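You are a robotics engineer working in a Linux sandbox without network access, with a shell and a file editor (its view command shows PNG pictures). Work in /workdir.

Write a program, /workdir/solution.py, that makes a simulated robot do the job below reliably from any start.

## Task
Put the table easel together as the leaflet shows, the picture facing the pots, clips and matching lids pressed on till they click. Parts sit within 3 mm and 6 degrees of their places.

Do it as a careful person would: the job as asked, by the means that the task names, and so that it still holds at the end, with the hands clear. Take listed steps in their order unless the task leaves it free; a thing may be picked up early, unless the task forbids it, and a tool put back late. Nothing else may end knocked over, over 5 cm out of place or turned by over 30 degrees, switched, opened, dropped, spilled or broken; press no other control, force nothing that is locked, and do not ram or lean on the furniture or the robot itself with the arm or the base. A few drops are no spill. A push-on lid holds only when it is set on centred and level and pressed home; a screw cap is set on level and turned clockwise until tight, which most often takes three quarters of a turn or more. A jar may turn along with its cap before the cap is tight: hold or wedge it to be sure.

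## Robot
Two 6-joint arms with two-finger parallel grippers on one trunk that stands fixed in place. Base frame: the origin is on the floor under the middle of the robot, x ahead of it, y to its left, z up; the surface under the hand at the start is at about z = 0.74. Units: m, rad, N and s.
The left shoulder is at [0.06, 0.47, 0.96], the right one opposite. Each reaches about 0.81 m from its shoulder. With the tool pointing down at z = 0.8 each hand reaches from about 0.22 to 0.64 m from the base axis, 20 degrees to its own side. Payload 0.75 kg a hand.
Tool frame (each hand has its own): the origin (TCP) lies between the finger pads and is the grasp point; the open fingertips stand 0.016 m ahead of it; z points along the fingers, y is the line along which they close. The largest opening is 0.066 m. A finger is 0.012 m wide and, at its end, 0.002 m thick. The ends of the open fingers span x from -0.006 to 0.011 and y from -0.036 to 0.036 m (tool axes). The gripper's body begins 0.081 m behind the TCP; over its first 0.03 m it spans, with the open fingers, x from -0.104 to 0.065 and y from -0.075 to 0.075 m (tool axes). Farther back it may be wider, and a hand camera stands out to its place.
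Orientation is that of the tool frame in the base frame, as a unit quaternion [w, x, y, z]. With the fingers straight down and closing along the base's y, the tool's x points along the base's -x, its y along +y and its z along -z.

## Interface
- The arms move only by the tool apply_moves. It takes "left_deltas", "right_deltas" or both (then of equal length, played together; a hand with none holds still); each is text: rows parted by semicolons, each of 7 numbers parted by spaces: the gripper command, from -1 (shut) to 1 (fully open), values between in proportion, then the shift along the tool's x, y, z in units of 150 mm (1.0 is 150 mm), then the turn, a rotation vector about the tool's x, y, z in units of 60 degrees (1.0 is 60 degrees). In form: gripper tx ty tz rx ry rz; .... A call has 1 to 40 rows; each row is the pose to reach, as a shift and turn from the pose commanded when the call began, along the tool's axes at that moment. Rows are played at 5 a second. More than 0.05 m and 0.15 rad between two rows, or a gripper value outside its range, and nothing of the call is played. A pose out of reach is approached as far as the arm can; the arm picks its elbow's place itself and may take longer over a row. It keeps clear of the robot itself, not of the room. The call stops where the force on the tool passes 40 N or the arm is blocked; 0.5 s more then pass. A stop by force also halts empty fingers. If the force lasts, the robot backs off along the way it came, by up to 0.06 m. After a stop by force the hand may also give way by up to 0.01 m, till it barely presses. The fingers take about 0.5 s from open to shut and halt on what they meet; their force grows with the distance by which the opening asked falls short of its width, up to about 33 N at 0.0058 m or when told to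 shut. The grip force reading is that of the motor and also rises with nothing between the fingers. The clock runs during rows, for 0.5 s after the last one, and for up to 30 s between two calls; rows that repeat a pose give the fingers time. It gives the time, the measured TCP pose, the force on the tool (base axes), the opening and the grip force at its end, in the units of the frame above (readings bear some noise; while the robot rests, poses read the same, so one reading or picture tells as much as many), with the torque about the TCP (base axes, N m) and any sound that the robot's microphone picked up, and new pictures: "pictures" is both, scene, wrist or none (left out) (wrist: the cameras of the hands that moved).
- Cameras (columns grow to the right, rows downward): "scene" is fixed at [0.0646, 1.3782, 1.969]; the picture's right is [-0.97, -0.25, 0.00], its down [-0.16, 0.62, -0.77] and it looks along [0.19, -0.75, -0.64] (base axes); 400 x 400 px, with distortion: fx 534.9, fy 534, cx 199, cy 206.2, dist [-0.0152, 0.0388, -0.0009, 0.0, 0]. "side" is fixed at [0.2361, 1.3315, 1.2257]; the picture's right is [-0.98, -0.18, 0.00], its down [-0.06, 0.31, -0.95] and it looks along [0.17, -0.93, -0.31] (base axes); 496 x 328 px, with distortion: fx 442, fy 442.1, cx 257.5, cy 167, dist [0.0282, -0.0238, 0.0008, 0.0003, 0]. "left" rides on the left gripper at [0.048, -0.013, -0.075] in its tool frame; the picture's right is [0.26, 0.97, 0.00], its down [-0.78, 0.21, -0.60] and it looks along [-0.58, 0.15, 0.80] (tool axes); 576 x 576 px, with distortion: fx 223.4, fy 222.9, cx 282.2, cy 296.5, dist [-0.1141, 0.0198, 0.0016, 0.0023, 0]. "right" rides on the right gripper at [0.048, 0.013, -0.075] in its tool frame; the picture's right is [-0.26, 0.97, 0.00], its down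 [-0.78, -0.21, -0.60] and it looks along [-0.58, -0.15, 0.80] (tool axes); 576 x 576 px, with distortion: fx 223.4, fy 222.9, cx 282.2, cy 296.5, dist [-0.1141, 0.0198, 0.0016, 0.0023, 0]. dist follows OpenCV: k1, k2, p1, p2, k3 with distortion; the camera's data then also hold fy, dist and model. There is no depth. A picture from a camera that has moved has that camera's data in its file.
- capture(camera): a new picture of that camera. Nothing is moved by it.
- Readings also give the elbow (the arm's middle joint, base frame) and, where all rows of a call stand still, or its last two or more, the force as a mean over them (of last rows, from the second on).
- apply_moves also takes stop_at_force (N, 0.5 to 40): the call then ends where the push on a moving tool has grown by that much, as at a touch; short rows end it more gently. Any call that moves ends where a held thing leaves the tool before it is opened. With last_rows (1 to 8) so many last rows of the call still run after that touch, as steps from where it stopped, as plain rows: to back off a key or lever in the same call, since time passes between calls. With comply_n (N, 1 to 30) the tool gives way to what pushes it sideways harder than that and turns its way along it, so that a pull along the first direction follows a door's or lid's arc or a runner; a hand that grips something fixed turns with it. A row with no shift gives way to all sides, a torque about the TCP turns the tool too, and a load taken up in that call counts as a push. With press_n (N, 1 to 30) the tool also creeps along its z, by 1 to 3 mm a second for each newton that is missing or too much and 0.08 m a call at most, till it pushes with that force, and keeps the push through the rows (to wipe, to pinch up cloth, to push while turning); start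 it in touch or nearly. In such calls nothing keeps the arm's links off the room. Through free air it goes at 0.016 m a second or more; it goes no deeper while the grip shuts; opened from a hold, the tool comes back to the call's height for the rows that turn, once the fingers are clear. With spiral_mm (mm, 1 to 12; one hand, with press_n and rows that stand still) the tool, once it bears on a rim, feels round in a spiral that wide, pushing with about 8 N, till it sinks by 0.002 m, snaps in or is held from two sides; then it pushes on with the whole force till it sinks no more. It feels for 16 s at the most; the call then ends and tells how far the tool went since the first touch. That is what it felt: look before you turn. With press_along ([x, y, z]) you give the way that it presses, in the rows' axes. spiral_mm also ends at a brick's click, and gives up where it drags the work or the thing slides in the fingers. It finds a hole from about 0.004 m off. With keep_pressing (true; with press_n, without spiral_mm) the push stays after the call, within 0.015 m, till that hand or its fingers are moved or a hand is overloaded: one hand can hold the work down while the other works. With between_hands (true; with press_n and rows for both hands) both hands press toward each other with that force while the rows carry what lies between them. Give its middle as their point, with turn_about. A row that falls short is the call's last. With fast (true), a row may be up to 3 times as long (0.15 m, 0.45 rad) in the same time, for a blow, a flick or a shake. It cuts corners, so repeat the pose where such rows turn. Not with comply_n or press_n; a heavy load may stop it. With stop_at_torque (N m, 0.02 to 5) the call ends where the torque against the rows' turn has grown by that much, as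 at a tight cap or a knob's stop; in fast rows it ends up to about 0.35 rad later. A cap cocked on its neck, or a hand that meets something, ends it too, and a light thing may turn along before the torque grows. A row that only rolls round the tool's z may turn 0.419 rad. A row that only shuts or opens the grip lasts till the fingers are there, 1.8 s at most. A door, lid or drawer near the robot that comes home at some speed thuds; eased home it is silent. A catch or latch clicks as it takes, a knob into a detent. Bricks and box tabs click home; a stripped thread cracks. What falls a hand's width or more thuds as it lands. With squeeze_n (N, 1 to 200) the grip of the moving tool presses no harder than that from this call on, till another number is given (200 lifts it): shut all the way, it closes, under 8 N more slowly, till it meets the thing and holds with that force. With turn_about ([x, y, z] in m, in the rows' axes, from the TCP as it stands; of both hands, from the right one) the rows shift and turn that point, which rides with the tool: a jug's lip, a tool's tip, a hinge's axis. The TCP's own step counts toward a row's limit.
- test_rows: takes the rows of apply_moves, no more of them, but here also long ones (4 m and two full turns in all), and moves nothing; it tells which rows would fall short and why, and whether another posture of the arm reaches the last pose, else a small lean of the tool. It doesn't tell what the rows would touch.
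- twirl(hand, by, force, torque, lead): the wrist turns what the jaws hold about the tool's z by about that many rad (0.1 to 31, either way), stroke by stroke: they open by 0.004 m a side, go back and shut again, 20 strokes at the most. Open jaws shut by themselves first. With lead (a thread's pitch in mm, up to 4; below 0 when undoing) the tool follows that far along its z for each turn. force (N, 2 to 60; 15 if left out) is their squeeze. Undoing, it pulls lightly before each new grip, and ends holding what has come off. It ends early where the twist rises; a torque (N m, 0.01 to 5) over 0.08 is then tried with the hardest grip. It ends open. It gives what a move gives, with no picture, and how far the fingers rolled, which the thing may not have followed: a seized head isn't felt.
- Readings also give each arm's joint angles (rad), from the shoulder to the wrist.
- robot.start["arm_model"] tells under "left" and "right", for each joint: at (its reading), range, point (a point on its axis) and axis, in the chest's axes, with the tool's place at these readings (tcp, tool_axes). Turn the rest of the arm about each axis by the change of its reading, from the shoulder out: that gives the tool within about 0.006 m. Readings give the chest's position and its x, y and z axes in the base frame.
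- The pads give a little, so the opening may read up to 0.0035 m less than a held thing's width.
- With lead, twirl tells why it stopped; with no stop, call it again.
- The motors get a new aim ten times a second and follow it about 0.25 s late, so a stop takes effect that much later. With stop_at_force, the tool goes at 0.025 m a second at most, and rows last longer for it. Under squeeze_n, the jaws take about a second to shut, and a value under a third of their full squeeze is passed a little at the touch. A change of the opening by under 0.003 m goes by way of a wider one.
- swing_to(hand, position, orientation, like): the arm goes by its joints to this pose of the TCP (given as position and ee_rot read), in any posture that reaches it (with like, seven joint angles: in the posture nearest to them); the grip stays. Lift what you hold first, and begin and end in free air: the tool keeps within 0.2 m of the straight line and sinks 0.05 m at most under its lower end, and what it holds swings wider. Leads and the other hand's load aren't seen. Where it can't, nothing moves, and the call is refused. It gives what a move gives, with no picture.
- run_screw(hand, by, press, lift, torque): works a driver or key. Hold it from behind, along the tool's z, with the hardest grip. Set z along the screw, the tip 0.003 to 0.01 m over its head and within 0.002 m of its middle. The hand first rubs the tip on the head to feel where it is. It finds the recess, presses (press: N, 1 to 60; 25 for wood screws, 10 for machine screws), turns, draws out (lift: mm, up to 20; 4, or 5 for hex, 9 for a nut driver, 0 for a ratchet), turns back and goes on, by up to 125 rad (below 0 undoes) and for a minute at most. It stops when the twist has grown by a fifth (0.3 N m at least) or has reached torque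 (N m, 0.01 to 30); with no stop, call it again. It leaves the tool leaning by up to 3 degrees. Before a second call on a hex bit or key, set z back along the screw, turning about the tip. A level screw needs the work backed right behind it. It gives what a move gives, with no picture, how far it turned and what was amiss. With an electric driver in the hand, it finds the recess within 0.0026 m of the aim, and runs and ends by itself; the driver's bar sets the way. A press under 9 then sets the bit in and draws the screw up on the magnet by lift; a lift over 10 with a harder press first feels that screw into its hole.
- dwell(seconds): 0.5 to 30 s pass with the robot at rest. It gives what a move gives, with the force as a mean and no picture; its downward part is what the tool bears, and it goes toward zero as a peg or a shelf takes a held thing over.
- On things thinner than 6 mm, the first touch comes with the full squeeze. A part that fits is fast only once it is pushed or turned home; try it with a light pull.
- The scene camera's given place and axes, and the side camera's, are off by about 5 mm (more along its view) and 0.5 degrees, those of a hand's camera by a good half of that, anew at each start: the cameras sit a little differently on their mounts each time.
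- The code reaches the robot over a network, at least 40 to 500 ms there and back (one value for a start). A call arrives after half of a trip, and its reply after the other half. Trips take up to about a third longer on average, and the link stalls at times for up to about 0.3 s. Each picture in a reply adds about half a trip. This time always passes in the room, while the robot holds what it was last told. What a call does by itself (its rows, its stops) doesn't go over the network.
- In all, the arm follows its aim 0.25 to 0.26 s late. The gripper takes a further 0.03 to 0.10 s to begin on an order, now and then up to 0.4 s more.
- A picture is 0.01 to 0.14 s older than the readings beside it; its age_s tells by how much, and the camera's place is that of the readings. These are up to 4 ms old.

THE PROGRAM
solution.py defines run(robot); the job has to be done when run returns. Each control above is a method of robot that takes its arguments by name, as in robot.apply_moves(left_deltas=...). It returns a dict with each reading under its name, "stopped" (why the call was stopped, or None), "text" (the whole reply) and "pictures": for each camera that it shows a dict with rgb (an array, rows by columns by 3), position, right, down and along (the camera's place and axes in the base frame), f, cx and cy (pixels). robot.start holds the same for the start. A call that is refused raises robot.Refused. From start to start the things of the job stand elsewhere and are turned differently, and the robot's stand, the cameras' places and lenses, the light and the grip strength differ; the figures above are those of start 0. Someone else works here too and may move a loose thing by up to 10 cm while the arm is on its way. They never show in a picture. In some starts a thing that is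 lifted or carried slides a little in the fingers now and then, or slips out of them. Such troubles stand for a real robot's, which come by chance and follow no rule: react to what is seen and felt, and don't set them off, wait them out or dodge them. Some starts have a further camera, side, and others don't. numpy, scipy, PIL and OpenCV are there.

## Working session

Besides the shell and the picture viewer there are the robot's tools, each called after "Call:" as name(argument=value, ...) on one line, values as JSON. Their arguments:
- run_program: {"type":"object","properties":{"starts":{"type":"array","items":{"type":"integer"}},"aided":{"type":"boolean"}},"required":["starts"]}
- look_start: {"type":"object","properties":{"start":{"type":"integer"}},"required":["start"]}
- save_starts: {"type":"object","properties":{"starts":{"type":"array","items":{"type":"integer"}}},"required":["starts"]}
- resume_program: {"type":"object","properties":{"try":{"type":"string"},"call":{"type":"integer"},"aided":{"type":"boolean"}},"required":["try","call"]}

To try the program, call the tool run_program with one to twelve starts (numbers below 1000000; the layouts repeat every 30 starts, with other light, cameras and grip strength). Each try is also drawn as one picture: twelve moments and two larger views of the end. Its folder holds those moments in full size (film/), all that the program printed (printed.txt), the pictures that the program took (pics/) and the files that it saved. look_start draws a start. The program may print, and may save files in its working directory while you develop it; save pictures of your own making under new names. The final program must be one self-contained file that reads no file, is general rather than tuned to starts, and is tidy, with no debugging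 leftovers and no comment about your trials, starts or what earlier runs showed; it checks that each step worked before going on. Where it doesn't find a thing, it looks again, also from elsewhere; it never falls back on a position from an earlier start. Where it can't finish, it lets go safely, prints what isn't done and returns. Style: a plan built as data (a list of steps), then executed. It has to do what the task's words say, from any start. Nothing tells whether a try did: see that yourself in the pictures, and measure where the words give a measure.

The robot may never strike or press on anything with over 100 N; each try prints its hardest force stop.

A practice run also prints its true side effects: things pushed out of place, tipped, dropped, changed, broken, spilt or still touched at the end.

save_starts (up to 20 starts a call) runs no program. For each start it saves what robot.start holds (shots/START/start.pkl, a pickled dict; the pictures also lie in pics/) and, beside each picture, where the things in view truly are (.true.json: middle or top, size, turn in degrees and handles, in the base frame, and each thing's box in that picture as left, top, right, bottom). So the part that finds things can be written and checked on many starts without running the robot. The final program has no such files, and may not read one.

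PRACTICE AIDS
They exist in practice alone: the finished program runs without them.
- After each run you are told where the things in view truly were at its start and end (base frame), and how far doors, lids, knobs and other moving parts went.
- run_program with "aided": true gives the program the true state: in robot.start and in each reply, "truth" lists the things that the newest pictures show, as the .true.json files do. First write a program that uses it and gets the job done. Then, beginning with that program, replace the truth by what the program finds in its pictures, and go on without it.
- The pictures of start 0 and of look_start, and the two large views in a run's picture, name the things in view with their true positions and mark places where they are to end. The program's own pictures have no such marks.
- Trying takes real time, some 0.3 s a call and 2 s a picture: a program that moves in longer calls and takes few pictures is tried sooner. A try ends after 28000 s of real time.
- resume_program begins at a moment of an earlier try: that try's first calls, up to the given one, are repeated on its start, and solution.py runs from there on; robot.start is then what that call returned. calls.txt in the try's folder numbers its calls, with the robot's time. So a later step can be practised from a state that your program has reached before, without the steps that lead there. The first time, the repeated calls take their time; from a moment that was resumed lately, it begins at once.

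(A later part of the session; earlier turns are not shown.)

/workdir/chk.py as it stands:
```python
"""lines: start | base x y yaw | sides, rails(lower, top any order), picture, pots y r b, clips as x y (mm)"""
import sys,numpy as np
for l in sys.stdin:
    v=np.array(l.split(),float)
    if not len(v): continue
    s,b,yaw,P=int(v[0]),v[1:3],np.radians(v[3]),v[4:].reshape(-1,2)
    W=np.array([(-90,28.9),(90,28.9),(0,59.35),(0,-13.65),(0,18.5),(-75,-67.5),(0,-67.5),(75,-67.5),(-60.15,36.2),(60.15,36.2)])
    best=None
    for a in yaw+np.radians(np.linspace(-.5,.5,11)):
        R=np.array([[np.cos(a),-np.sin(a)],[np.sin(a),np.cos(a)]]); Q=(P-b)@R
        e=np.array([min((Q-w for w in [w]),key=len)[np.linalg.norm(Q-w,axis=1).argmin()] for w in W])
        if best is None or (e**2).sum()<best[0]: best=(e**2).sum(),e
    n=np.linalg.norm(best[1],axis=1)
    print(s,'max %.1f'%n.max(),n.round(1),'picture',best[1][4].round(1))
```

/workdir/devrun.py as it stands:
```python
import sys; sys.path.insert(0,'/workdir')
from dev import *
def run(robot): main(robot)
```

Call:
run_program(starts=[100,101,102,103,104,105,106,107,108,109,110,111])

```text
start 100: the program ran to its end; ended at 826 s after 414 calls; force stops 0; side effects: none; picture: runs/063_start100/film.png
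truly, at the start (base frame, m): easel base middle [0.52, 0.076, 0.75], turned 176.0 degrees; green easel side middle [0.58, -0.178, 0.833], turned -87.0 degrees; green easel side middle [0.583, -0.248, 0.833], turned -87.0 degrees; orange cross rail middle [0.63, 0.313, 0.757], turned -122.0 degrees; orange cross rail middle [0.296, 0.241, 0.757], turned -89.0 degrees; picture board middle [0.585, 0.363, 0.828], turned -104.0 degrees; yellow paint pot middle [0.344, -0.245, 0.762], turned -146.0 degrees; red paint pot middle [0.689, -0.084, 0.762], turned -3.0 degrees; brown paint pot middle [0.476, -0.319, 0.762], turned -81.0 degrees; black picture clip middle [0.409, 0.377, 0.755], turned 127.0 degrees; black picture clip middle [0.361, 0.467, 0.755], turned 5.0 degrees; yellow pot lid middle [0.442, -0.148, 0.746], turned -120.0 degrees; red pot lid middle [0.459, -0.224, 0.746], turned 15.0 degrees; brown pot lid middle [0.352, -0.159, 0.746], turned 90.0 degrees; slotted rest middle [0.534, 0.375, 0.753], turned -104.0 degrees
truly, at the end (base frame, m): easel base middle [0.442, 0.045, 0.75], turned -46.0 degrees; green easel side middle [0.401, 0.131, 0.823], turned -46.0 degrees; green easel side middle [0.526, 0.001, 0.823], turned -46.0 degrees; orange cross rail middle [0.433, 0.036, 0.779], turned -46.0 degrees; orange cross rail middle [0.485, 0.087, 0.895], turned 134.0 degrees; picture board middle [0.456, 0.059, 0.856], turned -46.0 degrees; yellow paint pot middle [0.342, 0.054, 0.768], turned -89.0 degrees; red paint pot middle [0.394, -0.001, 0.768], turned 72.0 degrees; brown paint pot middle [0.446, -0.055, 0.768], turned -86.0 degrees; black picture clip middle [0.51, 0.028, 0.922], turned 134.0 degrees; black picture clip middle [0.427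, 0.114, 0.922], turned -46.0 degrees; yellow pot lid middle [0.342, 0.054, 0.789], turned -63.0 degrees; red pot lid middle [0.394, -0.001, 0.789], turned 90.0 degrees; brown pot lid middle [0.446, -0.055, 0.789], turned 43.0 degrees; slotted rest middle [0.534, 0.375, 0.753], turned -104.0 degrees
The easel is put together.

start 101: the program ran to its end; ended at 740 s after 437 calls; force stops 0; side effects: none; picture: runs/063_start101/film.png
truly, at the start (base frame, m): easel base middle [0.525, 0.073, 0.75], turned 24.0 degrees; green easel side middle [0.485, -0.152, 0.833], turned -103.0 degrees; green easel side middle [0.469, -0.22, 0.833], turned -103.0 degrees; orange cross rail middle [0.508, 0.497, 0.757], turned 31.0 degrees; orange cross rail middle [0.338, 0.168, 0.757], turned 93.0 degrees; picture board middle [0.631, 0.362, 0.828], turned -110.0 degrees; yellow paint pot middle [0.621, -0.144, 0.762], turned 118.0 degrees; red paint pot middle [0.325, -0.126, 0.762], turned 105.0 degrees; brown paint pot middle [0.487, -0.382, 0.762], turned 167.0 degrees; black picture clip middle [0.435, 0.271, 0.755], turned 79.0 degrees; black picture clip middle [0.333, 0.4, 0.755], turned -121.0 degrees; yellow pot lid middle [0.315, -0.004, 0.746], turned -11.0 degrees; red pot lid middle [0.363, -0.219, 0.746], turned 87.0 degrees; brown pot lid middle [0.327, -0.302, 0.746], turned -173.0 degrees; slotted rest middle [0.582, 0.38, 0.753], turned -110.0 degrees; slotted block middle [0.488, -0.189, 0.755], turned -103.0 degrees
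truly, at the end (base frame, m): easel base middle [0.388, 0.091, 0.75], turned -6.0 degrees; green easel side middle [0.302, 0.13, 0.823], turned -6.0 degrees; green easel side middle [0.481, 0.111, 0.823], turned -6.0 degrees; orange cross rail middle [0.394, 0.15, 0.895], turned -6.0 degrees; orange cross rail middle [0.387, 0.078, 0.779], turned 174.0 degrees; picture board middle [0.391, 0.11, 0.856], turned -6.0 degrees; yellow paint pot middle [0.305, 0.032, 0.768], turned 159.0 degrees; red paint pot middle [0.381, 0.025, 0.768], turned 89.0 degrees; brown paint pot middle [0.456, 0.016, 0.768], turned -130.0 degrees; black picture clip middle [0.333, 0.134, 0.922], turned -6.0 degrees; black picture clip middle [0.453, 0.121, 0.922], turned 174.0 degrees; yellow pot lid middle [0.305, 0.032, 0.789], turned -47.0 degrees; red pot lid middle [0.381, 0.025, 0.789], turned 65.0 degrees; brown pot lid middle [0.456, 0.016, 0.789], turned 46.0 degrees; slotted rest middle [0.578, 0.382, 0.753], turned -110.0 degrees; slotted block middle [0.487, -0.189, 0.755], turned -103.0 degrees
The easel is put together.

start 102: the program ran to its end; ended at 760 s after 456 calls; force stops 0; side effects: none; picture: runs/063_start102/film.png
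truly, at the start (base frame, m): easel base middle [0.515, -0.002, 0.75], turned 1.0 degrees; green easel side middle [0.395, -0.197, 0.833], turned -57.0 degrees; green easel side middle [0.433, -0.256, 0.833], turned -57.0 degrees; orange cross rail middle [0.469, 0.313, 0.771], turned -95.0 degrees; orange cross rail middle [0.316, 0.129, 0.757], turned 107.0 degrees; picture board middle [0.521, 0.308, 0.828], turned -95.0 degrees; yellow paint pot middle [0.477, -0.372, 0.762], turned -55.0 degrees; red paint pot middle [0.603, -0.22, 0.762], turned -134.0 degrees; brown paint pot middle [0.281, -0.274, 0.762], turned -153.0 degrees; black picture clip middle [0.315, 0.468, 0.755], turned -114.0 degrees; black picture clip middle [0.614, 0.345, 0.755], turned 90.0 degrees; yellow pot lid middle [0.279, -0.164, 0.746], turned 139.0 degrees; red pot lid middle [0.291, -0.056, 0.746], turned 50.0 degrees; brown pot lid middle [0.374, -0.373, 0.746], turned -154.0 degrees; slotted rest middle [0.469, 0.313, 0.753], turned -95.0 degrees; slotted block middle [0.424, -0.22, 0.755], turned -57.0 degrees
truly, at the end (base frame, m): easel base middle [0.358, 0.017, 0.75], turned -18.0 degrees; green easel side middle [0.452, 0.017, 0.823], turned -18.0 degrees; green easel side middle [0.281, 0.072, 0.823], turned -18.0 degrees; orange cross rail middle [0.353, 0.004, 0.779], turned 162.0 degrees; orange cross rail middle [0.376, 0.073, 0.895], turned -18.0 degrees; picture board middle [0.366, 0.034, 0.856], turned -18.0 degrees; yellow paint pot middle [0.265, -0.024, 0.768], turned 39.0 degrees; red paint pot middle [0.338, -0.048, 0.768], turned -150.0 degrees; brown paint pot middle [0.409, -0.07, 0.768], turned -165.0 degrees; black picture clip middle [0.314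, 0.07, 0.922], turned -18.0 degrees; black picture clip middle [0.428, 0.033, 0.922], turned 162.0 degrees; yellow pot lid middle [0.265, -0.024, 0.789], turned -150.0 degrees; red pot lid middle [0.338, -0.048, 0.789], turned -56.0 degrees; brown pot lid middle [0.409, -0.07, 0.789], turned -143.0 degrees; slotted rest middle [0.468, 0.313, 0.753], turned -95.0 degrees; slotted block middle [0.423, -0.221, 0.755], turned -57.0 degrees
The easel is put together.

start 103: the program ran to its end; ended at 726 s after 416 calls; force stops 0; side effects: none; picture: runs/063_start103/film.png
truly, at the start (base frame, m): easel base middle [0.467, -0.096, 0.75], turned -89.0 degrees; green easel side middle [0.517, -0.312, 0.833], turned -65.0 degrees; green easel side middle [0.547, -0.376, 0.833], turned -65.0 degrees; orange cross rail middle [0.626, 0.196, 0.757], turned -76.0 degrees; orange cross rail middle [0.385, 0.38, 0.757], turned 10.0 degrees; picture board middle [0.508, 0.162, 0.828], turned -80.0 degrees; yellow paint pot middle [0.248, -0.242, 0.762], turned 0.0 degrees; red paint pot middle [0.635, -0.149, 0.762], turned 160.0 degrees; brown paint pot middle [0.356, -0.376, 0.762], turned 176.0 degrees; black picture clip middle [0.3, 0.302, 0.755], turned 125.0 degrees; black picture clip middle [0.269, 0.162, 0.755], turned 131.0 degrees; yellow pot lid middle [0.3, -0.173, 0.746], turned -129.0 degrees; red pot lid middle [0.279, -0.324, 0.746], turned 107.0 degrees; brown pot lid middle [0.246, -0.449, 0.746], turned -34.0 degrees; slotted rest middle [0.456, 0.152, 0.753], turned -80.0 degrees; slotted block middle [0.542, -0.339, 0.755], turned -65.0 degrees
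truly, at the end (base frame, m): easel base middle [0.373, -0.065, 0.75], turned -29.0 degrees; green easel side middle [0.309, 0.005, 0.823], turned -29.0 degrees; green easel side middle [0.466, -0.083, 0.823], turned -29.0 degrees; orange cross rail middle [0.367, -0.077, 0.779], turned -29.0 degrees; orange cross rail middle [0.402, -0.012, 0.895], turned 151.0 degrees; picture board middle [0.382, -0.048, 0.856], turned -29.0 degrees; yellow paint pot middle [0.275, -0.088, 0.768], turned -61.0 degrees; red paint pot middle [0.341, -0.124, 0.768], turned 163.0 degrees; brown paint pot middle [0.406, -0.16, 0.768], turned -180.0 degrees; black picture clip middle [0.338, -0.003, 0.922], turned -29.0 degrees; black picture clip middle [0.443, -0.061, 0.922], turned 151.0 degrees; yellow pot lid middle [0.275, -0.088, 0.789], turned -17.0 degrees; red pot lid middle [0.341, -0.124, 0.789], turned 48.0 degrees; brown pot lid middle [0.406, -0.16, 0.789], turned -63.0 degrees; slotted block middle [0.541, -0.34, 0.755], turned -65.0 degrees
The easel is put together.

start 104: the program ran to its end; ended at 886 s after 497 calls; force stops 0; side effects: none; picture: runs/063_start104/film.png
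truly, at the start (base frame, m): easel base middle [0.574, -0.034, 0.75], turned -97.0 degrees; green easel side middle [0.63, -0.265, 0.833], turned -73.0 degrees; green easel side middle [0.651, -0.332, 0.833], turned -73.0 degrees; orange cross rail middle [0.514, 0.25, 0.771], turned -69.0 degrees; orange cross rail middle [0.355, 0.083, 0.757], turned -93.0 degrees; picture board middle [0.563, 0.269, 0.828], turned -69.0 degrees; yellow paint pot middle [0.371, -0.201, 0.762], turned 23.0 degrees; red paint pot middle [0.438, -0.229, 0.762], turned 172.0 degrees; brown paint pot middle [0.399, -0.43, 0.762], turned 118.0 degrees; black picture clip middle [0.325, 0.224, 0.755], turned 171.0 degrees; black picture clip middle [0.423, -0.061, 0.755], turned 162.0 degrees; yellow pot lid middle [0.62, -0.432, 0.746], turned -135.0 degrees; red pot lid middle [0.48, -0.357, 0.746], turned -42.0 degrees; brown pot lid middle [0.362, -0.051, 0.746], turned 70.0 degrees; slotted rest middle [0.514, 0.25, 0.753], turned -69.0 degrees; slotted block middle [0.651, -0.295, 0.755], turned -73.0 degrees
truly, at the end (base frame, m): easel base middle [0.46, -0.033, 0.75], turned -85.0 degrees; green easel side middle [0.481, 0.06, 0.823], turned -85.0 degrees; green easel side middle [0.498, -0.12, 0.823], turned -85.0 degrees; orange cross rail middle [0.447, -0.034, 0.779], turned -85.0 degrees; orange cross rail middle [0.52, -0.027, 0.895], turned -84.0 degrees; picture board middle [0.479, -0.03, 0.856], turned -85.0 degrees; yellow paint pot middle [0.385, 0.035, 0.768], turned 30.0 degrees; red paint pot middle [0.393, -0.04, 0.768], turned -126.0 degrees; brown paint pot middle [0.401, -0.113, 0.768], turned 85.0 degrees; black picture clip middle [0.491, 0.032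, 0.922], turned -84.0 degrees; black picture clip middle [0.502, -0.088, 0.922], turned -85.0 degrees; yellow pot lid middle [0.385, 0.035, 0.789], turned -81.0 degrees; red pot lid middle [0.393, -0.04, 0.789], turned 54.0 degrees; brown pot lid middle [0.401, -0.113, 0.789], turned 120.0 degrees; slotted rest middle [0.514, 0.25, 0.753], turned -69.0 degrees
no hand can bring the clip there
no hand can bring the clip there
The easel is put together.

start 105: the program ran to its end; ended at 654 s after 410 calls; force stops 0; side effects: none; picture: runs/063_start105/film.png
truly, at the start (base frame, m): easel base middle [0.442, -0.1, 0.75], turned -90.0 degrees; green easel side middle [0.544, -0.369, 0.833], turned -110.0 degrees; green easel side middle [0.52, -0.435, 0.833], turned -110.0 degrees; orange cross rail middle [0.538, 0.22, 0.771], turned -63.0 degrees; orange cross rail middle [0.369, 0.321, 0.757], turned -105.0 degrees; picture board middle [0.584, 0.244, 0.828], turned -63.0 degrees; yellow paint pot middle [0.302, -0.441, 0.762], turned 55.0 degrees; red paint pot middle [0.401, -0.276, 0.762], turned 154.0 degrees; brown paint pot middle [0.272, -0.111, 0.762], turned 177.0 degrees; black picture clip middle [0.292, -0.007, 0.755], turned -71.0 degrees; black picture clip middle [0.244, 0.079, 0.755], turned -2.0 degrees; yellow pot lid middle [0.59, -0.208, 0.746], turned -166.0 degrees; red pot lid middle [0.423, -0.356, 0.746], turned 170.0 degrees; brown pot lid middle [0.319, -0.33, 0.746], turned -54.0 degrees; slotted rest middle [0.538, 0.22, 0.753], turned -63.0 degrees; slotted block middle [0.542, -0.406, 0.755], turned -110.0 degrees
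truly, at the end (base frame, m): easel base middle [0.443, -0.066, 0.75], turned -81.0 degrees; green easel side middle [0.458, 0.027, 0.823], turned -81.0 degrees; green easel side middle [0.487, -0.151, 0.823], turned -81.0 degrees; orange cross rail middle [0.431, -0.069, 0.779], turned 99.0 degrees; orange cross rail middle [0.503, -0.057, 0.895], turned -81.0 degrees; picture board middle [0.462, -0.063, 0.856], turned -81.0 degrees; yellow paint pot middle [0.366, -0.002, 0.768], turned 124.0 degrees; red paint pot middle [0.377, -0.076, 0.768], turned -140.0 degrees; brown paint pot middle [0.389, -0.15, 0.768], turned 76.0 degrees; black picture clip middle [0.49, -0.119, 0.923], turned -81.0 degrees; black picture clip middle [0.47, -0.001, 0.922], turned 98.0 degrees; yellow pot lid middle [0.366, -0.002, 0.789], turned -111.0 degrees; red pot lid middle [0.377, -0.076, 0.789], turned -106.0 degrees; brown pot lid middle [0.389, -0.15, 0.789], turned 16.0 degrees; slotted block middle [0.542, -0.406, 0.755], turned -110.0 degrees; slotted rest middle [0.538, 0.221, 0.753], turned -63.0 degrees
the clip is not in its place
The easel is put together.

start 106: the program ran to its end; ended at 695 s after 419 calls; force stops 0; side effects: none; picture: runs/063_start106/film.png
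truly, at the start (base frame, m): easel base middle [0.451, -0.071, 0.75], turned -89.0 degrees; green easel side middle [0.525, -0.269, 0.833], turned -111.0 degrees; green easel side middle [0.5, -0.335, 0.833], turned -111.0 degrees; orange cross rail middle [0.658, 0.126, 0.757], turned -105.0 degrees; orange cross rail middle [0.308, 0.121, 0.757], turned -98.0 degrees; picture board middle [0.573, 0.275, 0.828], turned -88.0 degrees; yellow paint pot middle [0.398, -0.478, 0.762], turned -160.0 degrees; red paint pot middle [0.374, -0.34, 0.762], turned 116.0 degrees; brown paint pot middle [0.599, -0.162, 0.762], turned -18.0 degrees; black picture clip middle [0.632, 0.292, 0.755], turned 15.0 degrees; black picture clip middle [0.392, 0.358, 0.755], turned 43.0 degrees; yellow pot lid middle [0.597, -0.443, 0.746], turned -128.0 degrees; red pot lid middle [0.36, -0.25, 0.746], turned 119.0 degrees; brown pot lid middle [0.285, -0.192, 0.746], turned 166.0 degrees; slotted rest middle [0.521, 0.273, 0.753], turned -88.0 degrees; slotted block middle [0.523, -0.306, 0.755], turned -111.0 degrees
truly, at the end (base frame, m): easel base middle [0.456, -0.002, 0.75], turned -21.0 degrees; green easel side middle [0.383, 0.058, 0.823], turned -21.0 degrees; green easel side middle [0.551, -0.008, 0.823], turned -21.0 degrees; orange cross rail middle [0.452, -0.015, 0.779], turned 159.0 degrees; orange cross rail middle [0.477, 0.053, 0.895], turned -21.0 degrees; picture board middle [0.465, 0.015, 0.856], turned -21.0 degrees; yellow paint pot middle [0.362, -0.038, 0.768], turned -40.0 degrees; red paint pot middle [0.432, -0.065, 0.768], turned 80.0 degrees; brown paint pot middle [0.502, -0.093, 0.768], turned -9.0 degrees; black picture clip middle [0.527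, 0.01, 0.922], turned -21.0 degrees; black picture clip middle [0.415, 0.053, 0.922], turned -22.0 degrees; yellow pot lid middle [0.362, -0.038, 0.789], turned -150.0 degrees; red pot lid middle [0.432, -0.065, 0.789], turned 67.0 degrees; brown pot lid middle [0.502, -0.093, 0.789], turned 146.0 degrees; slotted block middle [0.524, -0.305, 0.755], turned -111.0 degrees; slotted rest middle [0.521, 0.273, 0.753], turned -88.0 degrees
The easel is put together.

start 107: the program ran to its end; ended at 898 s after 475 calls; force stops 0; side effects: none; picture: runs/063_start107/film.png
truly, at the start (base frame, m): easel base middle [0.442, 0.0, 0.75], turned -90.0 degrees; green easel side middle [0.56, -0.271, 0.833], turned -77.0 degrees; green easel side middle [0.575, -0.339, 0.833], turned -77.0 degrees; orange cross rail middle [0.419, 0.253, 0.771], turned -77.0 degrees; orange cross rail middle [0.273, 0.206, 0.757], turned -97.0 degrees; picture board middle [0.47, 0.265, 0.828], turned -77.0 degrees; yellow paint pot middle [0.263, -0.408, 0.762], turned -69.0 degrees; red paint pot middle [0.591, -0.049, 0.762], turned 53.0 degrees; brown paint pot middle [0.289, -0.215, 0.762], turned -15.0 degrees; black picture clip middle [0.554, 0.182, 0.755], turned -134.0 degrees; black picture clip middle [0.628, 0.223, 0.755], turned -59.0 degrees; yellow pot lid middle [0.274, -0.041, 0.746], turned -145.0 degrees; red pot lid middle [0.423, -0.177, 0.746], turned 161.0 degrees; brown pot lid middle [0.395, -0.309, 0.746], turned 8.0 degrees; slotted rest middle [0.419, 0.253, 0.753], turned -77.0 degrees; slotted block middle [0.578, -0.302, 0.755], turned -77.0 degrees
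truly, at the end (base frame, m): easel base middle [0.369, -0.045, 0.75], turned -52.0 degrees; green easel side middle [0.337, 0.044, 0.823], turned -52.0 degrees; green easel side middle [0.448, -0.097, 0.823], turned -52.0 degrees; orange cross rail middle [0.359, -0.053, 0.779], turned 128.0 degrees; orange cross rail middle [0.417, -0.008, 0.895], turned 128.0 degrees; picture board middle [0.384, -0.032, 0.856], turned -52.0 degrees; yellow paint pot middle [0.271, -0.027, 0.768], turned 94.0 degrees; red paint pot middle [0.316, -0.086, 0.768], turned 91.0 degrees; brown paint pot middle [0.362, -0.145, 0.768], turned -63.0 degrees; black picture clip middle [0.36, 0.026, 0.922], turned 129.0 degrees; black picture clip middle [0.435, -0.068, 0.922], turned -53.0 degrees; yellow pot lid middle [0.271, -0.027, 0.789], turned -174.0 degrees; red pot lid middle [0.316, -0.086, 0.789], turned -146.0 degrees; brown pot lid middle [0.362, -0.145, 0.789], turned -31.0 degrees; slotted rest middle [0.417, 0.255, 0.753], turned -78.0 degrees; slotted block middle [0.578, -0.302, 0.755], turned -77.0 degrees
The easel is put together.

start 108: the program ran to its end; ended at 842 s after 460 calls; force stops 0; side effects: none; picture: runs/063_start108/film.png
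truly, at the start (base frame, m): easel base middle [0.568, -0.023, 0.75], turned 97.0 degrees; green easel side middle [0.657, -0.227, 0.833], turned -96.0 degrees; green easel side middle [0.649, -0.297, 0.833], turned -96.0 degrees; orange cross rail middle [0.372, 0.193, 0.757], turned 90.0 degrees; orange cross rail middle [0.342, 0.232, 0.757], turned -92.0 degrees; picture board middle [0.693, 0.282, 0.828], turned -59.0 degrees; yellow paint pot middle [0.36, -0.327, 0.762], turned 80.0 degrees; red paint pot middle [0.369, -0.067, 0.762], turned 12.0 degrees; brown paint pot middle [0.415, -0.437, 0.762], turned -162.0 degrees; black picture clip middle [0.367, -0.01, 0.755], turned -67.0 degrees; black picture clip middle [0.45, 0.159, 0.755], turned 16.0 degrees; yellow pot lid middle [0.339, -0.458, 0.746], turned 62.0 degrees; red pot lid middle [0.457, -0.257, 0.746], turned -82.0 degrees; brown pot lid middle [0.716, -0.458, 0.746], turned -85.0 degrees; slotted block middle [0.664, -0.263, 0.755], turned -96.0 degrees; slotted rest middle [0.648, 0.255, 0.753], turned -59.0 degrees
truly, at the end (base frame, m): easel base middle [0.413, -0.069, 0.75], turned -89.0 degrees; green easel side middle [0.441, 0.022, 0.823], turned -89.0 degrees; green easel side middle [0.445, -0.158, 0.823], turned -89.0 degrees; orange cross rail middle [0.4, -0.069, 0.779], turned 91.0 degrees; orange cross rail middle [0.473, -0.067, 0.895], turned -89.0 degrees; picture board middle [0.433, -0.067, 0.856], turned -89.0 degrees; yellow paint pot middle [0.344, 0.005, 0.768], turned 143.0 degrees; red paint pot middle [0.346, -0.069, 0.768], turned 60.0 degrees; brown paint pot middle [0.348, -0.144, 0.768], turned -32.0 degrees; black picture clip middle [0.452, -0.126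, 0.922], turned -88.0 degrees; black picture clip middle [0.449, -0.006, 0.922], turned -88.0 degrees; yellow pot lid middle [0.344, 0.005, 0.789], turned 107.0 degrees; red pot lid middle [0.346, -0.069, 0.789], turned -8.0 degrees; brown pot lid middle [0.348, -0.144, 0.789], turned -38.0 degrees
the right arm was held up: stopped in row 1 (right hand): the held thing left the tool; the commanded pose is now the measured one
the brown pot has slipped out
The easel is put together.

start 109: the program ran to its end; ended at 813 s after 438 calls; force stops 0; side effects: none; picture: runs/063_start109/film.png
truly, at the start (base frame, m): easel base middle [0.479, -0.024, 0.75], turned 83.0 degrees; green easel side middle [0.545, -0.316, 0.833], turned -77.0 degrees; green easel side middle [0.561, -0.384, 0.833], turned -77.0 degrees; orange cross rail middle [0.344, 0.322, 0.757], turned -131.0 degrees; orange cross rail middle [0.444, 0.261, 0.757], turned 93.0 degrees; picture board middle [0.656, 0.244, 0.828], turned -89.0 degrees; yellow paint pot middle [0.525, -0.469, 0.762], turned -165.0 degrees; red paint pot middle [0.652, -0.13, 0.762], turned 95.0 degrees; brown paint pot middle [0.306, -0.157, 0.762], turned -23.0 degrees; black picture clip middle [0.329, 0.09, 0.755], turned 10.0 degrees; black picture clip middle [0.514, 0.373, 0.755], turned 10.0 degrees; yellow pot lid middle [0.365, -0.299, 0.746], turned -151.0 degrees; red pot lid middle [0.38, -0.215, 0.746], turned 19.0 degrees; brown pot lid middle [0.346, -0.406, 0.746], turned 130.0 degrees; slotted rest middle [0.604, 0.242, 0.753], turned -89.0 degrees; slotted block middle [0.564, -0.347, 0.755], turned -77.0 degrees
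truly, at the end (base frame, m): easel base middle [0.419, -0.023, 0.75], turned -23.0 degrees; green easel side middle [0.348, 0.039, 0.823], turned -23.0 degrees; green easel side middle [0.514, -0.03, 0.823], turned -23.0 degrees; orange cross rail middle [0.443, 0.032, 0.895], turned 157.0 degrees; orange cross rail middle [0.414, -0.035, 0.779], turned -23.0 degrees; picture board middle [0.428, -0.006, 0.856], turned -23.0 degrees; yellow paint pot middle [0.325, -0.055, 0.768], turned -79.0 degrees; red paint pot middle [0.394, -0.085, 0.768], turned -175.0 degrees; brown paint pot middle [0.463, -0.113, 0.768], turned -43.0 degrees; black picture clip middle [0.49, -0.013, 0.922], turned 158.0 degrees; black picture clip middle [0.38, 0.034, 0.922], turned 158.0 degrees; yellow pot lid middle [0.325, -0.055, 0.789], turned -68.0 degrees; red pot lid middle [0.394, -0.085, 0.789], turned -48.0 degrees; brown pot lid middle [0.463, -0.113, 0.789], turned 138.0 degrees; slotted block middle [0.563, -0.348, 0.755], turned -77.0 degrees
The easel is put together.

start 110: the program ran to its end; ended at 696 s after 369 calls; force stops 0; side effects: none; picture: runs/063_start110/film.png
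truly, at the start (base frame, m): easel base middle [0.567, 0.13, 0.75], turned 178.0 degrees; green easel side middle [0.574, -0.184, 0.833], turned -90.0 degrees; green easel side middle [0.574, -0.254, 0.833], turned -90.0 degrees; orange cross rail middle [0.654, 0.468, 0.757], turned -97.0 degrees; orange cross rail middle [0.35, 0.386, 0.757], turned -85.0 degrees; picture board middle [0.591, 0.428, 0.828], turned -109.0 degrees; yellow paint pot middle [0.37, -0.316, 0.762], turned 139.0 degrees; red paint pot middle [0.379, -0.093, 0.762], turned 170.0 degrees; brown paint pot middle [0.458, -0.06, 0.762], turned -175.0 degrees; black picture clip middle [0.398, 0.477, 0.755], turned 1.0 degrees; black picture clip middle [0.302, 0.28, 0.755], turned -17.0 degrees; yellow pot lid middle [0.39, 0.173, 0.746], turned -3.0 degrees; red pot lid middle [0.362, -0.226, 0.746], turned 45.0 degrees; brown pot lid middle [0.296, -0.295, 0.746], turned -91.0 degrees; slotted rest middle [0.541, 0.445, 0.753], turned -109.0 degrees; slotted block middle [0.585, -0.219, 0.755], turned -90.0 degrees
truly, at the end (base frame, m): easel base middle [0.413, 0.111, 0.75], turned -24.0 degrees; green easel side middle [0.342, 0.173, 0.823], turned -24.0 degrees; green easel side middle [0.615, -0.094, 0.816], turned -89.0 degrees; orange cross rail middle [0.654, 0.468, 0.757], turned -97.0 degrees; orange cross rail middle [0.35, 0.386, 0.757], turned -85.0 degrees; picture board middle [0.591, 0.428, 0.828], turned -109.0 degrees; yellow paint pot middle [0.37, -0.316, 0.762], turned 139.0 degrees; red paint pot middle [0.379, -0.093, 0.762], turned 170.0 degrees; brown paint pot middle [0.458, -0.06, 0.762], turned -175.0 degrees; black picture clip middle [0.398, 0.477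, 0.755], turned 1.0 degrees; black picture clip middle [0.302, 0.28, 0.755], turned -17.0 degrees; yellow pot lid middle [0.3, 0.342, 0.746], turned 16.0 degrees; red pot lid middle [0.362, -0.226, 0.746], turned 45.0 degrees; brown pot lid middle [0.296, -0.295, 0.746], turned -91.0 degrees; slotted rest middle [0.541, 0.445, 0.753], turned -109.0 degrees
the side has shifted
the base or the right side cannot be made out
the right side does not go in
the base or the right side cannot be made out
the base or the right side cannot be made out
the right arm does not reach that far
the right arm does not reach that far
the right arm does not reach that far
the right arm does not reach that far
Not done: right side, top rail, lower rail, picture, left clip, right clip, yellow pot, red pot, brown pot, yellow lid, red lid, brown lid, the last check

start 111: the program ran to its end; ended at 1123 s after 717 calls; force stops 1, the hardest at 40 N; side effects: none; picture: runs/063_start111/film.png
truly, at the start (base frame, m): easel base middle [0.571, 0.047, 0.75], turned -2.0 degrees; green easel side middle [0.623, -0.137, 0.833], turned -115.0 degrees; green easel side middle [0.594, -0.201, 0.833], turned -115.0 degrees; orange cross rail middle [0.641, 0.293, 0.757], turned -76.0 degrees; orange cross rail middle [0.5, 0.313, 0.771], turned -76.0 degrees; picture board middle [0.6, 0.339, 0.828], turned -76.0 degrees; yellow paint pot middle [0.367, -0.059, 0.762], turned 0.0 degrees; red paint pot middle [0.324, 0.109, 0.762], turned -69.0 degrees; brown paint pot middle [0.427, -0.345, 0.762], turned 78.0 degrees; black picture clip middle [0.404, 0.405, 0.755], turned -87.0 degrees; black picture clip middle [0.358, 0.188, 0.755], turned -55.0 degrees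; yellow pot lid middle [0.547, -0.32, 0.746], turned -33.0 degrees; red pot lid middle [0.374, -0.162, 0.746], turned 180.0 degrees; brown pot lid middle [0.473, -0.163, 0.746], turned 133.0 degrees; slotted rest middle [0.55, 0.326, 0.753], turned -76.0 degrees; slotted block middle [0.618, -0.174, 0.755], turned -115.0 degrees
truly, at the end (base frame, m): easel base middle [0.481, 0.049, 0.75], turned -30.0 degrees; green easel side middle [0.573, 0.03, 0.823], turned -30.0 degrees; green easel side middle [0.417, 0.119, 0.823], turned -30.0 degrees; orange cross rail middle [0.474, 0.037, 0.779], turned 150.0 degrees; orange cross rail middle [0.51, 0.101, 0.895], turned 150.0 degrees; picture board middle [0.489, 0.066, 0.856], turned -30.0 degrees; yellow paint pot middle [0.381, 0.027, 0.768], turned -21.0 degrees; red paint pot middle [0.448, -0.009, 0.768], turned -18.0 degrees; brown paint pot middle [0.513, -0.047, 0.768], turned 139.0 degrees; black picture clip middle [0.446, 0.111, 0.922], turned -30.0 degrees; black picture clip middle [0.55, 0.052, 0.922], turned -30.0 degrees; yellow pot lid middle [0.381, 0.027, 0.789], turned 9.0 degrees; red pot lid middle [0.448, -0.009, 0.789], turned 135.0 degrees; brown pot lid middle [0.513, -0.047, 0.789], turned 103.0 degrees; slotted rest middle [0.549, 0.326, 0.753], turned -76.0 degrees
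the yellow lid does not go in
the yellow lid does not go in
the yellow lid is not where it was set down
the yellow lid does not go in
The easel is put together.
```

```bash
cd /workdir; python3 chk.py <<'E'
100 442 45 -46 401 131 526 1 433 36 485 87 456 59 342 54 394 -1 446 -55 510 28 427 114
101 388 91 -6 302 130 481 111 394 150 387 78 391 110 305 32 381 25 456 16 333 134 453 121
102 358 17 -18 452 17 281 72 353 4 376 73 366 34 265 -24 338 -48 409 -70 314 70 428 33
103 373 -65 -29 309 5 466 -83 367 -77 402 -12 382 -48 275 -88 341 -124 406 -160 338 -3 443 -61
104 460 -33 -85 481 60 498 -120 447 -34 520 -27 479 -30 385 35 393 -40 401 -113 491 32 502 -88
105 443 -66 -81 458 27 487 -151 431 -69 503 -57 462 -63 366 -2 377 -76 389 -150 490 -119 470 -1
106 456 -2 -21 383 58 551 -8 452 -15 477 53 465 15 362 -38 432 -65 502 -93 527 10 415 53
107 369 -45 -52 337 44 448 -97 359 -53 417 -8 384 -32 271 -27 316 -86 362 -145 360 26 435 -68
108 413 -69 -89 441 22 445 -158 400 -69 473 -67 433 -67 344 5 346 -69 348 -144 452 -126 449 -6
109 419 -23 -23 348 39 514 -30 443 32 414 -35 428 -6 325 -55 394 -85 463 -113 490 -13 380 34
111 481 49 -30 573 30 417 119 474 37 510 101 489 66 381 27 448 -9 513 -47 446 111 550 52
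E
awk '{printf "%s:%s:%s ", $1,int($2),substr($4,1,1)}' runs/063_start110/calls.txt | cut -c1-4500; ls runs/063_start110/pics | wc -l
```

```text
100 max 1.9 [1.3 1.1 0.9 1.  1.3 1.9 1.  1.1 0.8 1.3] picture [-0.4  1.3]
101 max 1.4 [0.7 1.1 0.4 0.7 1.2 1.1 1.1 0.8 1.  1.4] picture [0.9 0.7]
102 max 2.4 [0.4 0.6 0.6 0.8 2.4 0.8 1.2 0.6 2.  1.6] picture [2.4 0.1]
103 max 1.5 [1.5 0.3 1.1 0.6 0.8 0.3 0.6 0.3 1.2 1.4] picture [-0.3  0.7]
104 max 1.8 [1.1 0.6 1.  0.7 1.4 0.6 0.6 1.5 1.8 1.4] picture [-1.2  0.7]
105 max 2.0 [0.7 1.5 1.4 1.7 0.7 1.5 0.9 1.1 0.7 2. ] picture [0.  0.7]
106 max 2.3 [0.4 0.7 0.7 1.  2.3 0.7 0.6 1.1 1.9 1.8] picture [2.2 0.6]
107 max 2.0 [0.9 1.2 1.3 0.9 1.6 1.5 0.7 0.7 1.4 2. ] picture [-1.   1.3]
108 max 2.6 [1.3 0.9 0.9 0.7 2.2 0.7 1.7 1.8 2.4 2.6] picture [-1.5  1.5]
109 max 2.3 [0.8 1.6 1.  0.7 1.8 1.7 1.3 1.8 2.3 1.5] picture [1.7 0.7]
111 max 1.6 [0.5 0.6 0.4 0.3 1.4 1.5 0.8 0.3 1.  1.6] picture [-1.4  0.2]
1:1:s 2:3:s 3:5:a 4:5:c 5:9:a 6:10:c 7:14:a 8:14:c 9:17:a 10:17:c 11:19:a 12:19:c 13:23:a 14:23:c 15:26:a 16:26:c 17:29:a 18:29:c 19:32:a 20:32:c 21:36:a 22:36:c 23:41:a 24:41:c 25:43:a 26:44:c 27:46:a 28:46:c 29:49:a 30:50:c 31:52:a 32:53:c 33:56:a 34:56:c 35:89:a 36:89:c 37:92:a 38:92:c 39:96:a 40:99:a 41:99:c 42:103:a 43:103:c 44:105:a 45:105:c 46:122:a 47:129:a 48:130:c 49:135:a 50:135:c 51:138:a 52:138:c 53:145:a 54:148:a 55:148:c 56:154:a 57:154:c 58:163:a 59:165:a 60:166:c 61:170:a 62:170:c 63:174:a 64:177:a 65:177:c 66:181:a 67:181:c 68:185:a 69:185:c 70:204:a 71:204:c 72:206:a 73:206:c 74:208:a 75:209:a 76:210:a 77:213:a 78:213:c 79:215:a 80:216:a 81:218:a 82:219:a 83:221:a 84:221:c 85:225:a 86:225:c 87:227:a 88:227:c 89:228:a 90:230:a 91:237:a 92:239:a 93:240:a 94:241:c 95:249:a 96:250:c 97:251:a 98:251:c 99:253:a 100:254:a 101:256:a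 102:260:a 103:263:a 104:263:c 105:265:a 106:271:a 107:271:c 108:272:c 109:273:a 110:274:a 111:275:a 112:279:a 113:279:c 114:279:c 115:281:a 116:281:c 117:282:c 118:283:a 119:284:a 120:285:a 121:288:a 122:289:c 123:289:c 124:291:a 125:291:c 126:291:c 127:293:a 128:294:a 129:295:a 130:298:a 131:299:c 132:299:c 133:301:a 134:302:a 135:303:a 136:305:a 137:305:c 138:305:c 139:310:a 140:310:c 141:311:a 142:314:a 143:316:a 144:318:a 145:318:c 146:320:a 147:320:c 148:322:a 149:323:a 150:325:a 151:329:a 152:329:c 153:331:a 154:335:a 155:335:c 156:335:c 157:337:a 158:338:a 159:339:a 160:342:a 161:343:c 162:343:c 163:344:a 164:345:c 165:345:c 166:347:a 167:348:a 168:349:a 169:352:a 170:352:c 171:353:c 172:355:a 173:356:a 174:356:c 175:357:c 176:359:a 177:361:a 178:362:a 179:362:c 180:363:c 181:364:a 182:365:a 183:366:a 184:369:a 185:370:c 186:370:c 187:371:c 188:371:c 189:371:c 190:372:c 191:375:a 192:377:a 193:382:a 194:383:c 195:387:a 196:387:c 197:394:a 198:394:c 199:397:a 200:398:c 201:399:a 202:408:a 203:408:c 204:409:c 205:411:a 206:412:a 207:412:a 208:416:a 209:416:c 210:416:c 211:418:a 212:418:c 213:418:c 214:420:a 215:421:a 216:422:a 217:425:a 218:426:c 219:426:c 220:428:a 221:428:c 222:429:c 223:429:c 224:430:c 225:430:c 226:432:a 227:433:a 228:434:a 229:437:a 230:437:c 231:437:c 232:439:a 233:439:c 234:440:c 235:441:a 236:443:a 237:443:a 238:447:a 239:447:c 240:447:c 241:449:a 242:452:a 243:454:a 244:459:a 245:460:c 246:461:a 247:463:a 248:463:c 249:464:c 250:466:a 251:467:a 252:468:a 253:471:a 254:471:c 255:471:c 256:473:a 257:473:c 258:473:c 259:475:a 260:476:a 261:477:a 262:481:a 263:481:c 264:481:c 265:483:a 266:483:c 267:483:c 268:485:a 269:486:a 270:487:a 271:491:a 272:491:c 273:491:c 274:493:a 275:493:c 276:493:c 277:495:a 278:496:a 279:497:a 280:500:a 281:500:c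 282:501:c 283:501:c 284:502:c 285:502:c 286:503:c 287:505:a 288:508:a 289:511:a 290:511:c 291:517:a 292:517:c 293:525:a 294:525:c 295:533:a 296:534:s 297:534:c 298:535:a 299:539:a 300:539:c 301:540:c 302:542:a 303:543:a 304:544:a 305:547:a 306:547:c 307:547:c 308:549:a 309:551:a 310:551:c 311:551:c 312:554:a 313:555:a 314:556:a 315:557:c 316:557:c 317:558:c 318:558:c 319:558:c 320:560:a 321:561:a 322:562:a 323:565:a 324:565:c 325:566:c 326:568:a 327:569:a 328:570:c 329:570:c 330:572:a 331:574:a 332:575:a 333:576:c 334:576:c 335:577:c 336:577:c 337:577:c 338:578:c 339:580:a 340:583:a 341:583:c 342:588:a 343:589:c 344:593:a 345:593:c 346:628:a 347:630:a 348:631:c 349:635:a 350:635:c 351:639:a 352:640:c 353:642:a 354:642:c 355:645:a 356:645:c 357:648:a 358:648:c 359:652:a 360:652:c 361:681:a 362:681:c 363:684:a 364:685:a 365:687:a 366:688:a 367:690:a 368:690:c 369:696:a 
324
```

View /workdir/runs/063_start110/film.png

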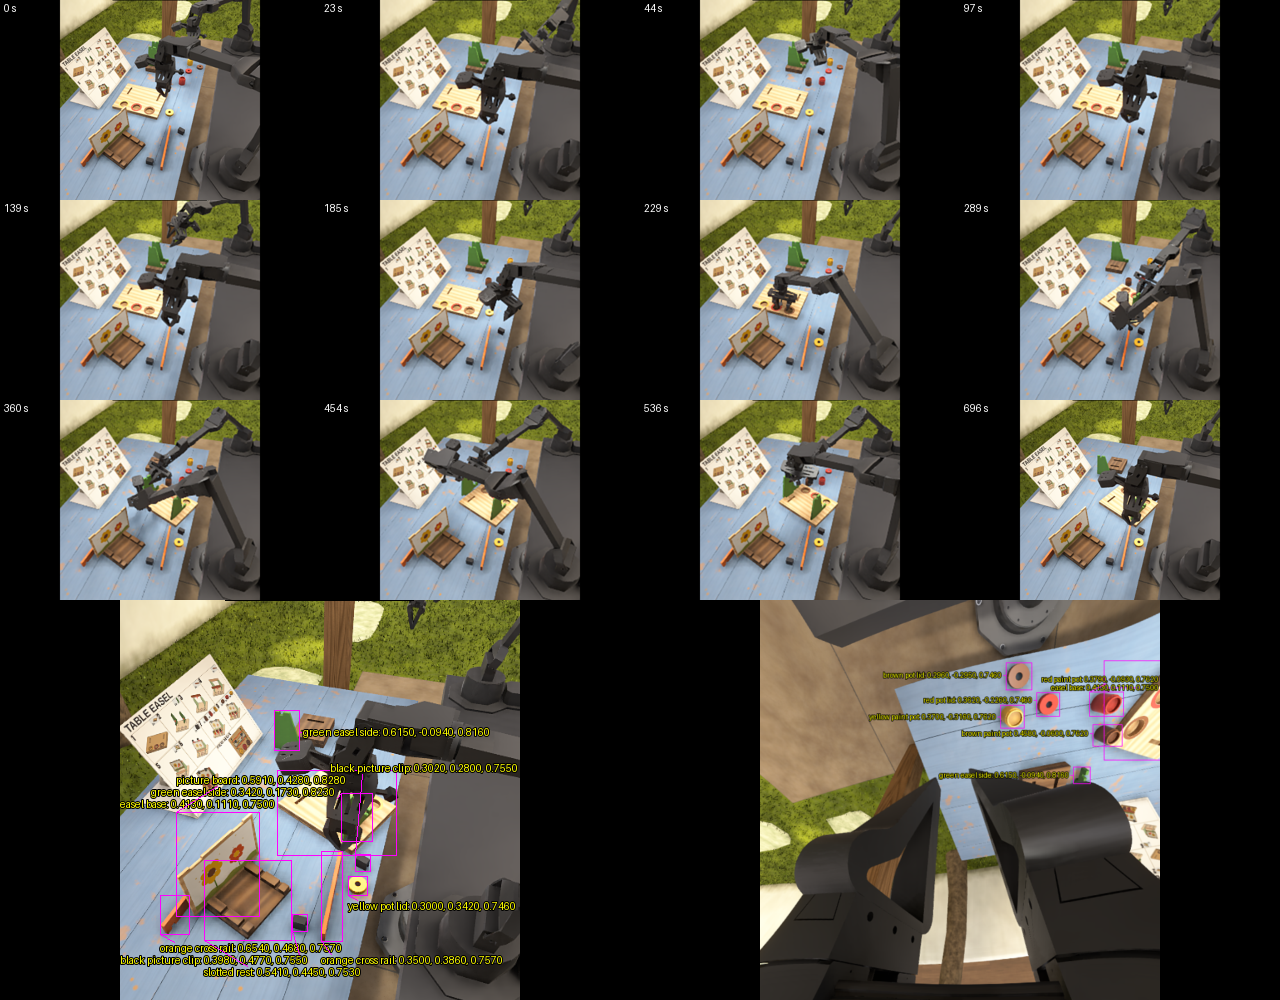

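```bash
cd /workdir; cp devrun.py solution.py
```

```text
(no output)
```

Call:
run_program(starts=[110,111])

```text
start 110: the program ran to its end; ended at 950 s after 409 calls; force stops 0; side effects: ea side1 on the floor; picture: runs/064_start110/film.png
truly, at the start (base frame, m): easel base middle [0.567, 0.13, 0.75], turned 178.0 degrees; green easel side middle [0.574, -0.184, 0.833], turned -90.0 degrees; green easel side middle [0.574, -0.254, 0.833], turned -90.0 degrees; orange cross rail middle [0.654, 0.468, 0.757], turned -97.0 degrees; orange cross rail middle [0.35, 0.386, 0.757], turned -85.0 degrees; picture board middle [0.591, 0.428, 0.828], turned -109.0 degrees; yellow paint pot middle [0.37, -0.316, 0.762], turned 139.0 degrees; red paint pot middle [0.379, -0.093, 0.762], turned 170.0 degrees; brown paint pot middle [0.458, -0.06, 0.762], turned -175.0 degrees; black picture clip middle [0.398, 0.477, 0.755], turned 1.0 degrees; black picture clip middle [0.302, 0.28, 0.755], turned -17.0 degrees; yellow pot lid middle [0.39, 0.173, 0.746], turned -3.0 degrees; red pot lid middle [0.362, -0.226, 0.746], turned 45.0 degrees; brown pot lid middle [0.296, -0.295, 0.746], turned -91.0 degrees; slotted rest middle [0.541, 0.445, 0.753], turned -109.0 degrees; slotted block middle [0.585, -0.219, 0.755], turned -90.0 degrees
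truly, at the end (base frame, m): easel base middle [0.419, 0.08, 0.75], turned -48.0 degrees; green easel side middle [0.381, 0.166, 0.823], turned -48.0 degrees; green easel side middle [0.206, 0.118, 0.053], turned -152.0 degrees; orange cross rail middle [0.654, 0.468, 0.757], turned -97.0 degrees; orange cross rail middle [0.35, 0.386, 0.757], turned -85.0 degrees; picture board middle [0.591, 0.428, 0.828], turned -109.0 degrees; yellow paint pot middle [0.37, -0.316, 0.762], turned 139.0 degrees; red paint pot middle [0.383, -0.096, 0.762], turned 169.0 degrees; brown paint pot middle [0.468, -0.078, 0.762], turned -172.0 degrees; black picture clip middle [0.398, 0.477, 0.755], turned 1.0 degrees; black picture clip middle [0.302, 0.28, 0.755], turned -17.0 degrees; yellow pot lid middle [0.3, -0.042, 0.746], turned -21.0 degrees; red pot lid middle [0.362, -0.226, 0.746], turned 45.0 degrees; brown pot lid middle [0.296, -0.295, 0.746], turned -91.0 degrees; slotted rest middle [0.541, 0.445, 0.753], turned -109.0 degrees
the side has shifted
the side is not in its place
the right side does not go in
the side has shifted
the left arm does not reach that far
the side is not in its place
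the side is not where it was set down
END not done: ['right side', 'top rail'] cpu 301

start 111: the program ran to its end; ended at 776 s after 450 calls; force stops 0; side effects: none; picture: runs/064_start111/film.png
truly, at the start (base frame, m): easel base middle [0.571, 0.047, 0.75], turned -2.0 degrees; green easel side middle [0.623, -0.137, 0.833], turned -115.0 degrees; green easel side middle [0.594, -0.201, 0.833], turned -115.0 degrees; orange cross rail middle [0.641, 0.293, 0.757], turned -76.0 degrees; orange cross rail middle [0.5, 0.313, 0.771], turned -76.0 degrees; picture board middle [0.6, 0.339, 0.828], turned -76.0 degrees; yellow paint pot middle [0.367, -0.059, 0.762], turned 0.0 degrees; red paint pot middle [0.324, 0.109, 0.762], turned -69.0 degrees; brown paint pot middle [0.427, -0.345, 0.762], turned 78.0 degrees; black picture clip middle [0.404, 0.405, 0.755], turned -87.0 degrees; black picture clip middle [0.358, 0.188, 0.755], turned -55.0 degrees; yellow pot lid middle [0.547, -0.32, 0.746], turned -33.0 degrees; red pot lid middle [0.374, -0.162, 0.746], turned 180.0 degrees; brown pot lid middle [0.473, -0.163, 0.746], turned 133.0 degrees; slotted rest middle [0.55, 0.326, 0.753], turned -76.0 degrees; slotted block middle [0.618, -0.174, 0.755], turned -115.0 degrees
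truly, at the end (base frame, m): easel base middle [0.493, 0.062, 0.75], turned -33.0 degrees; green easel side middle [0.584, 0.037, 0.823], turned -33.0 degrees; green easel side middle [0.433, 0.135, 0.823], turned -33.0 degrees; orange cross rail middle [0.486, 0.05, 0.779], turned -33.0 degrees; orange cross rail middle [0.526, 0.112, 0.895], turned 147.0 degrees; picture board middle [0.504, 0.077, 0.856], turned -33.0 degrees; yellow paint pot middle [0.393, 0.047, 0.768], turned 23.0 degrees; red paint pot middle [0.456, 0.005, 0.768], turned -21.0 degrees; brown paint pot middle [0.519, -0.036, 0.768], turned 136.0 degrees; black picture clip middle [0.464, 0.124, 0.922], turned 146.0 degrees; black picture clip middle [0.564, 0.059, 0.922], turned -34.0 degrees; yellow pot lid middle [0.393, 0.047, 0.789], turned 39.0 degrees; red pot lid middle [0.456, 0.005, 0.789], turned 132.0 degrees; brown pot lid middle [0.519, -0.036, 0.789], turned 130.0 degrees; slotted rest middle [0.549, 0.326, 0.753], turned -76.0 degrees
END not done: [] cpu 154
```

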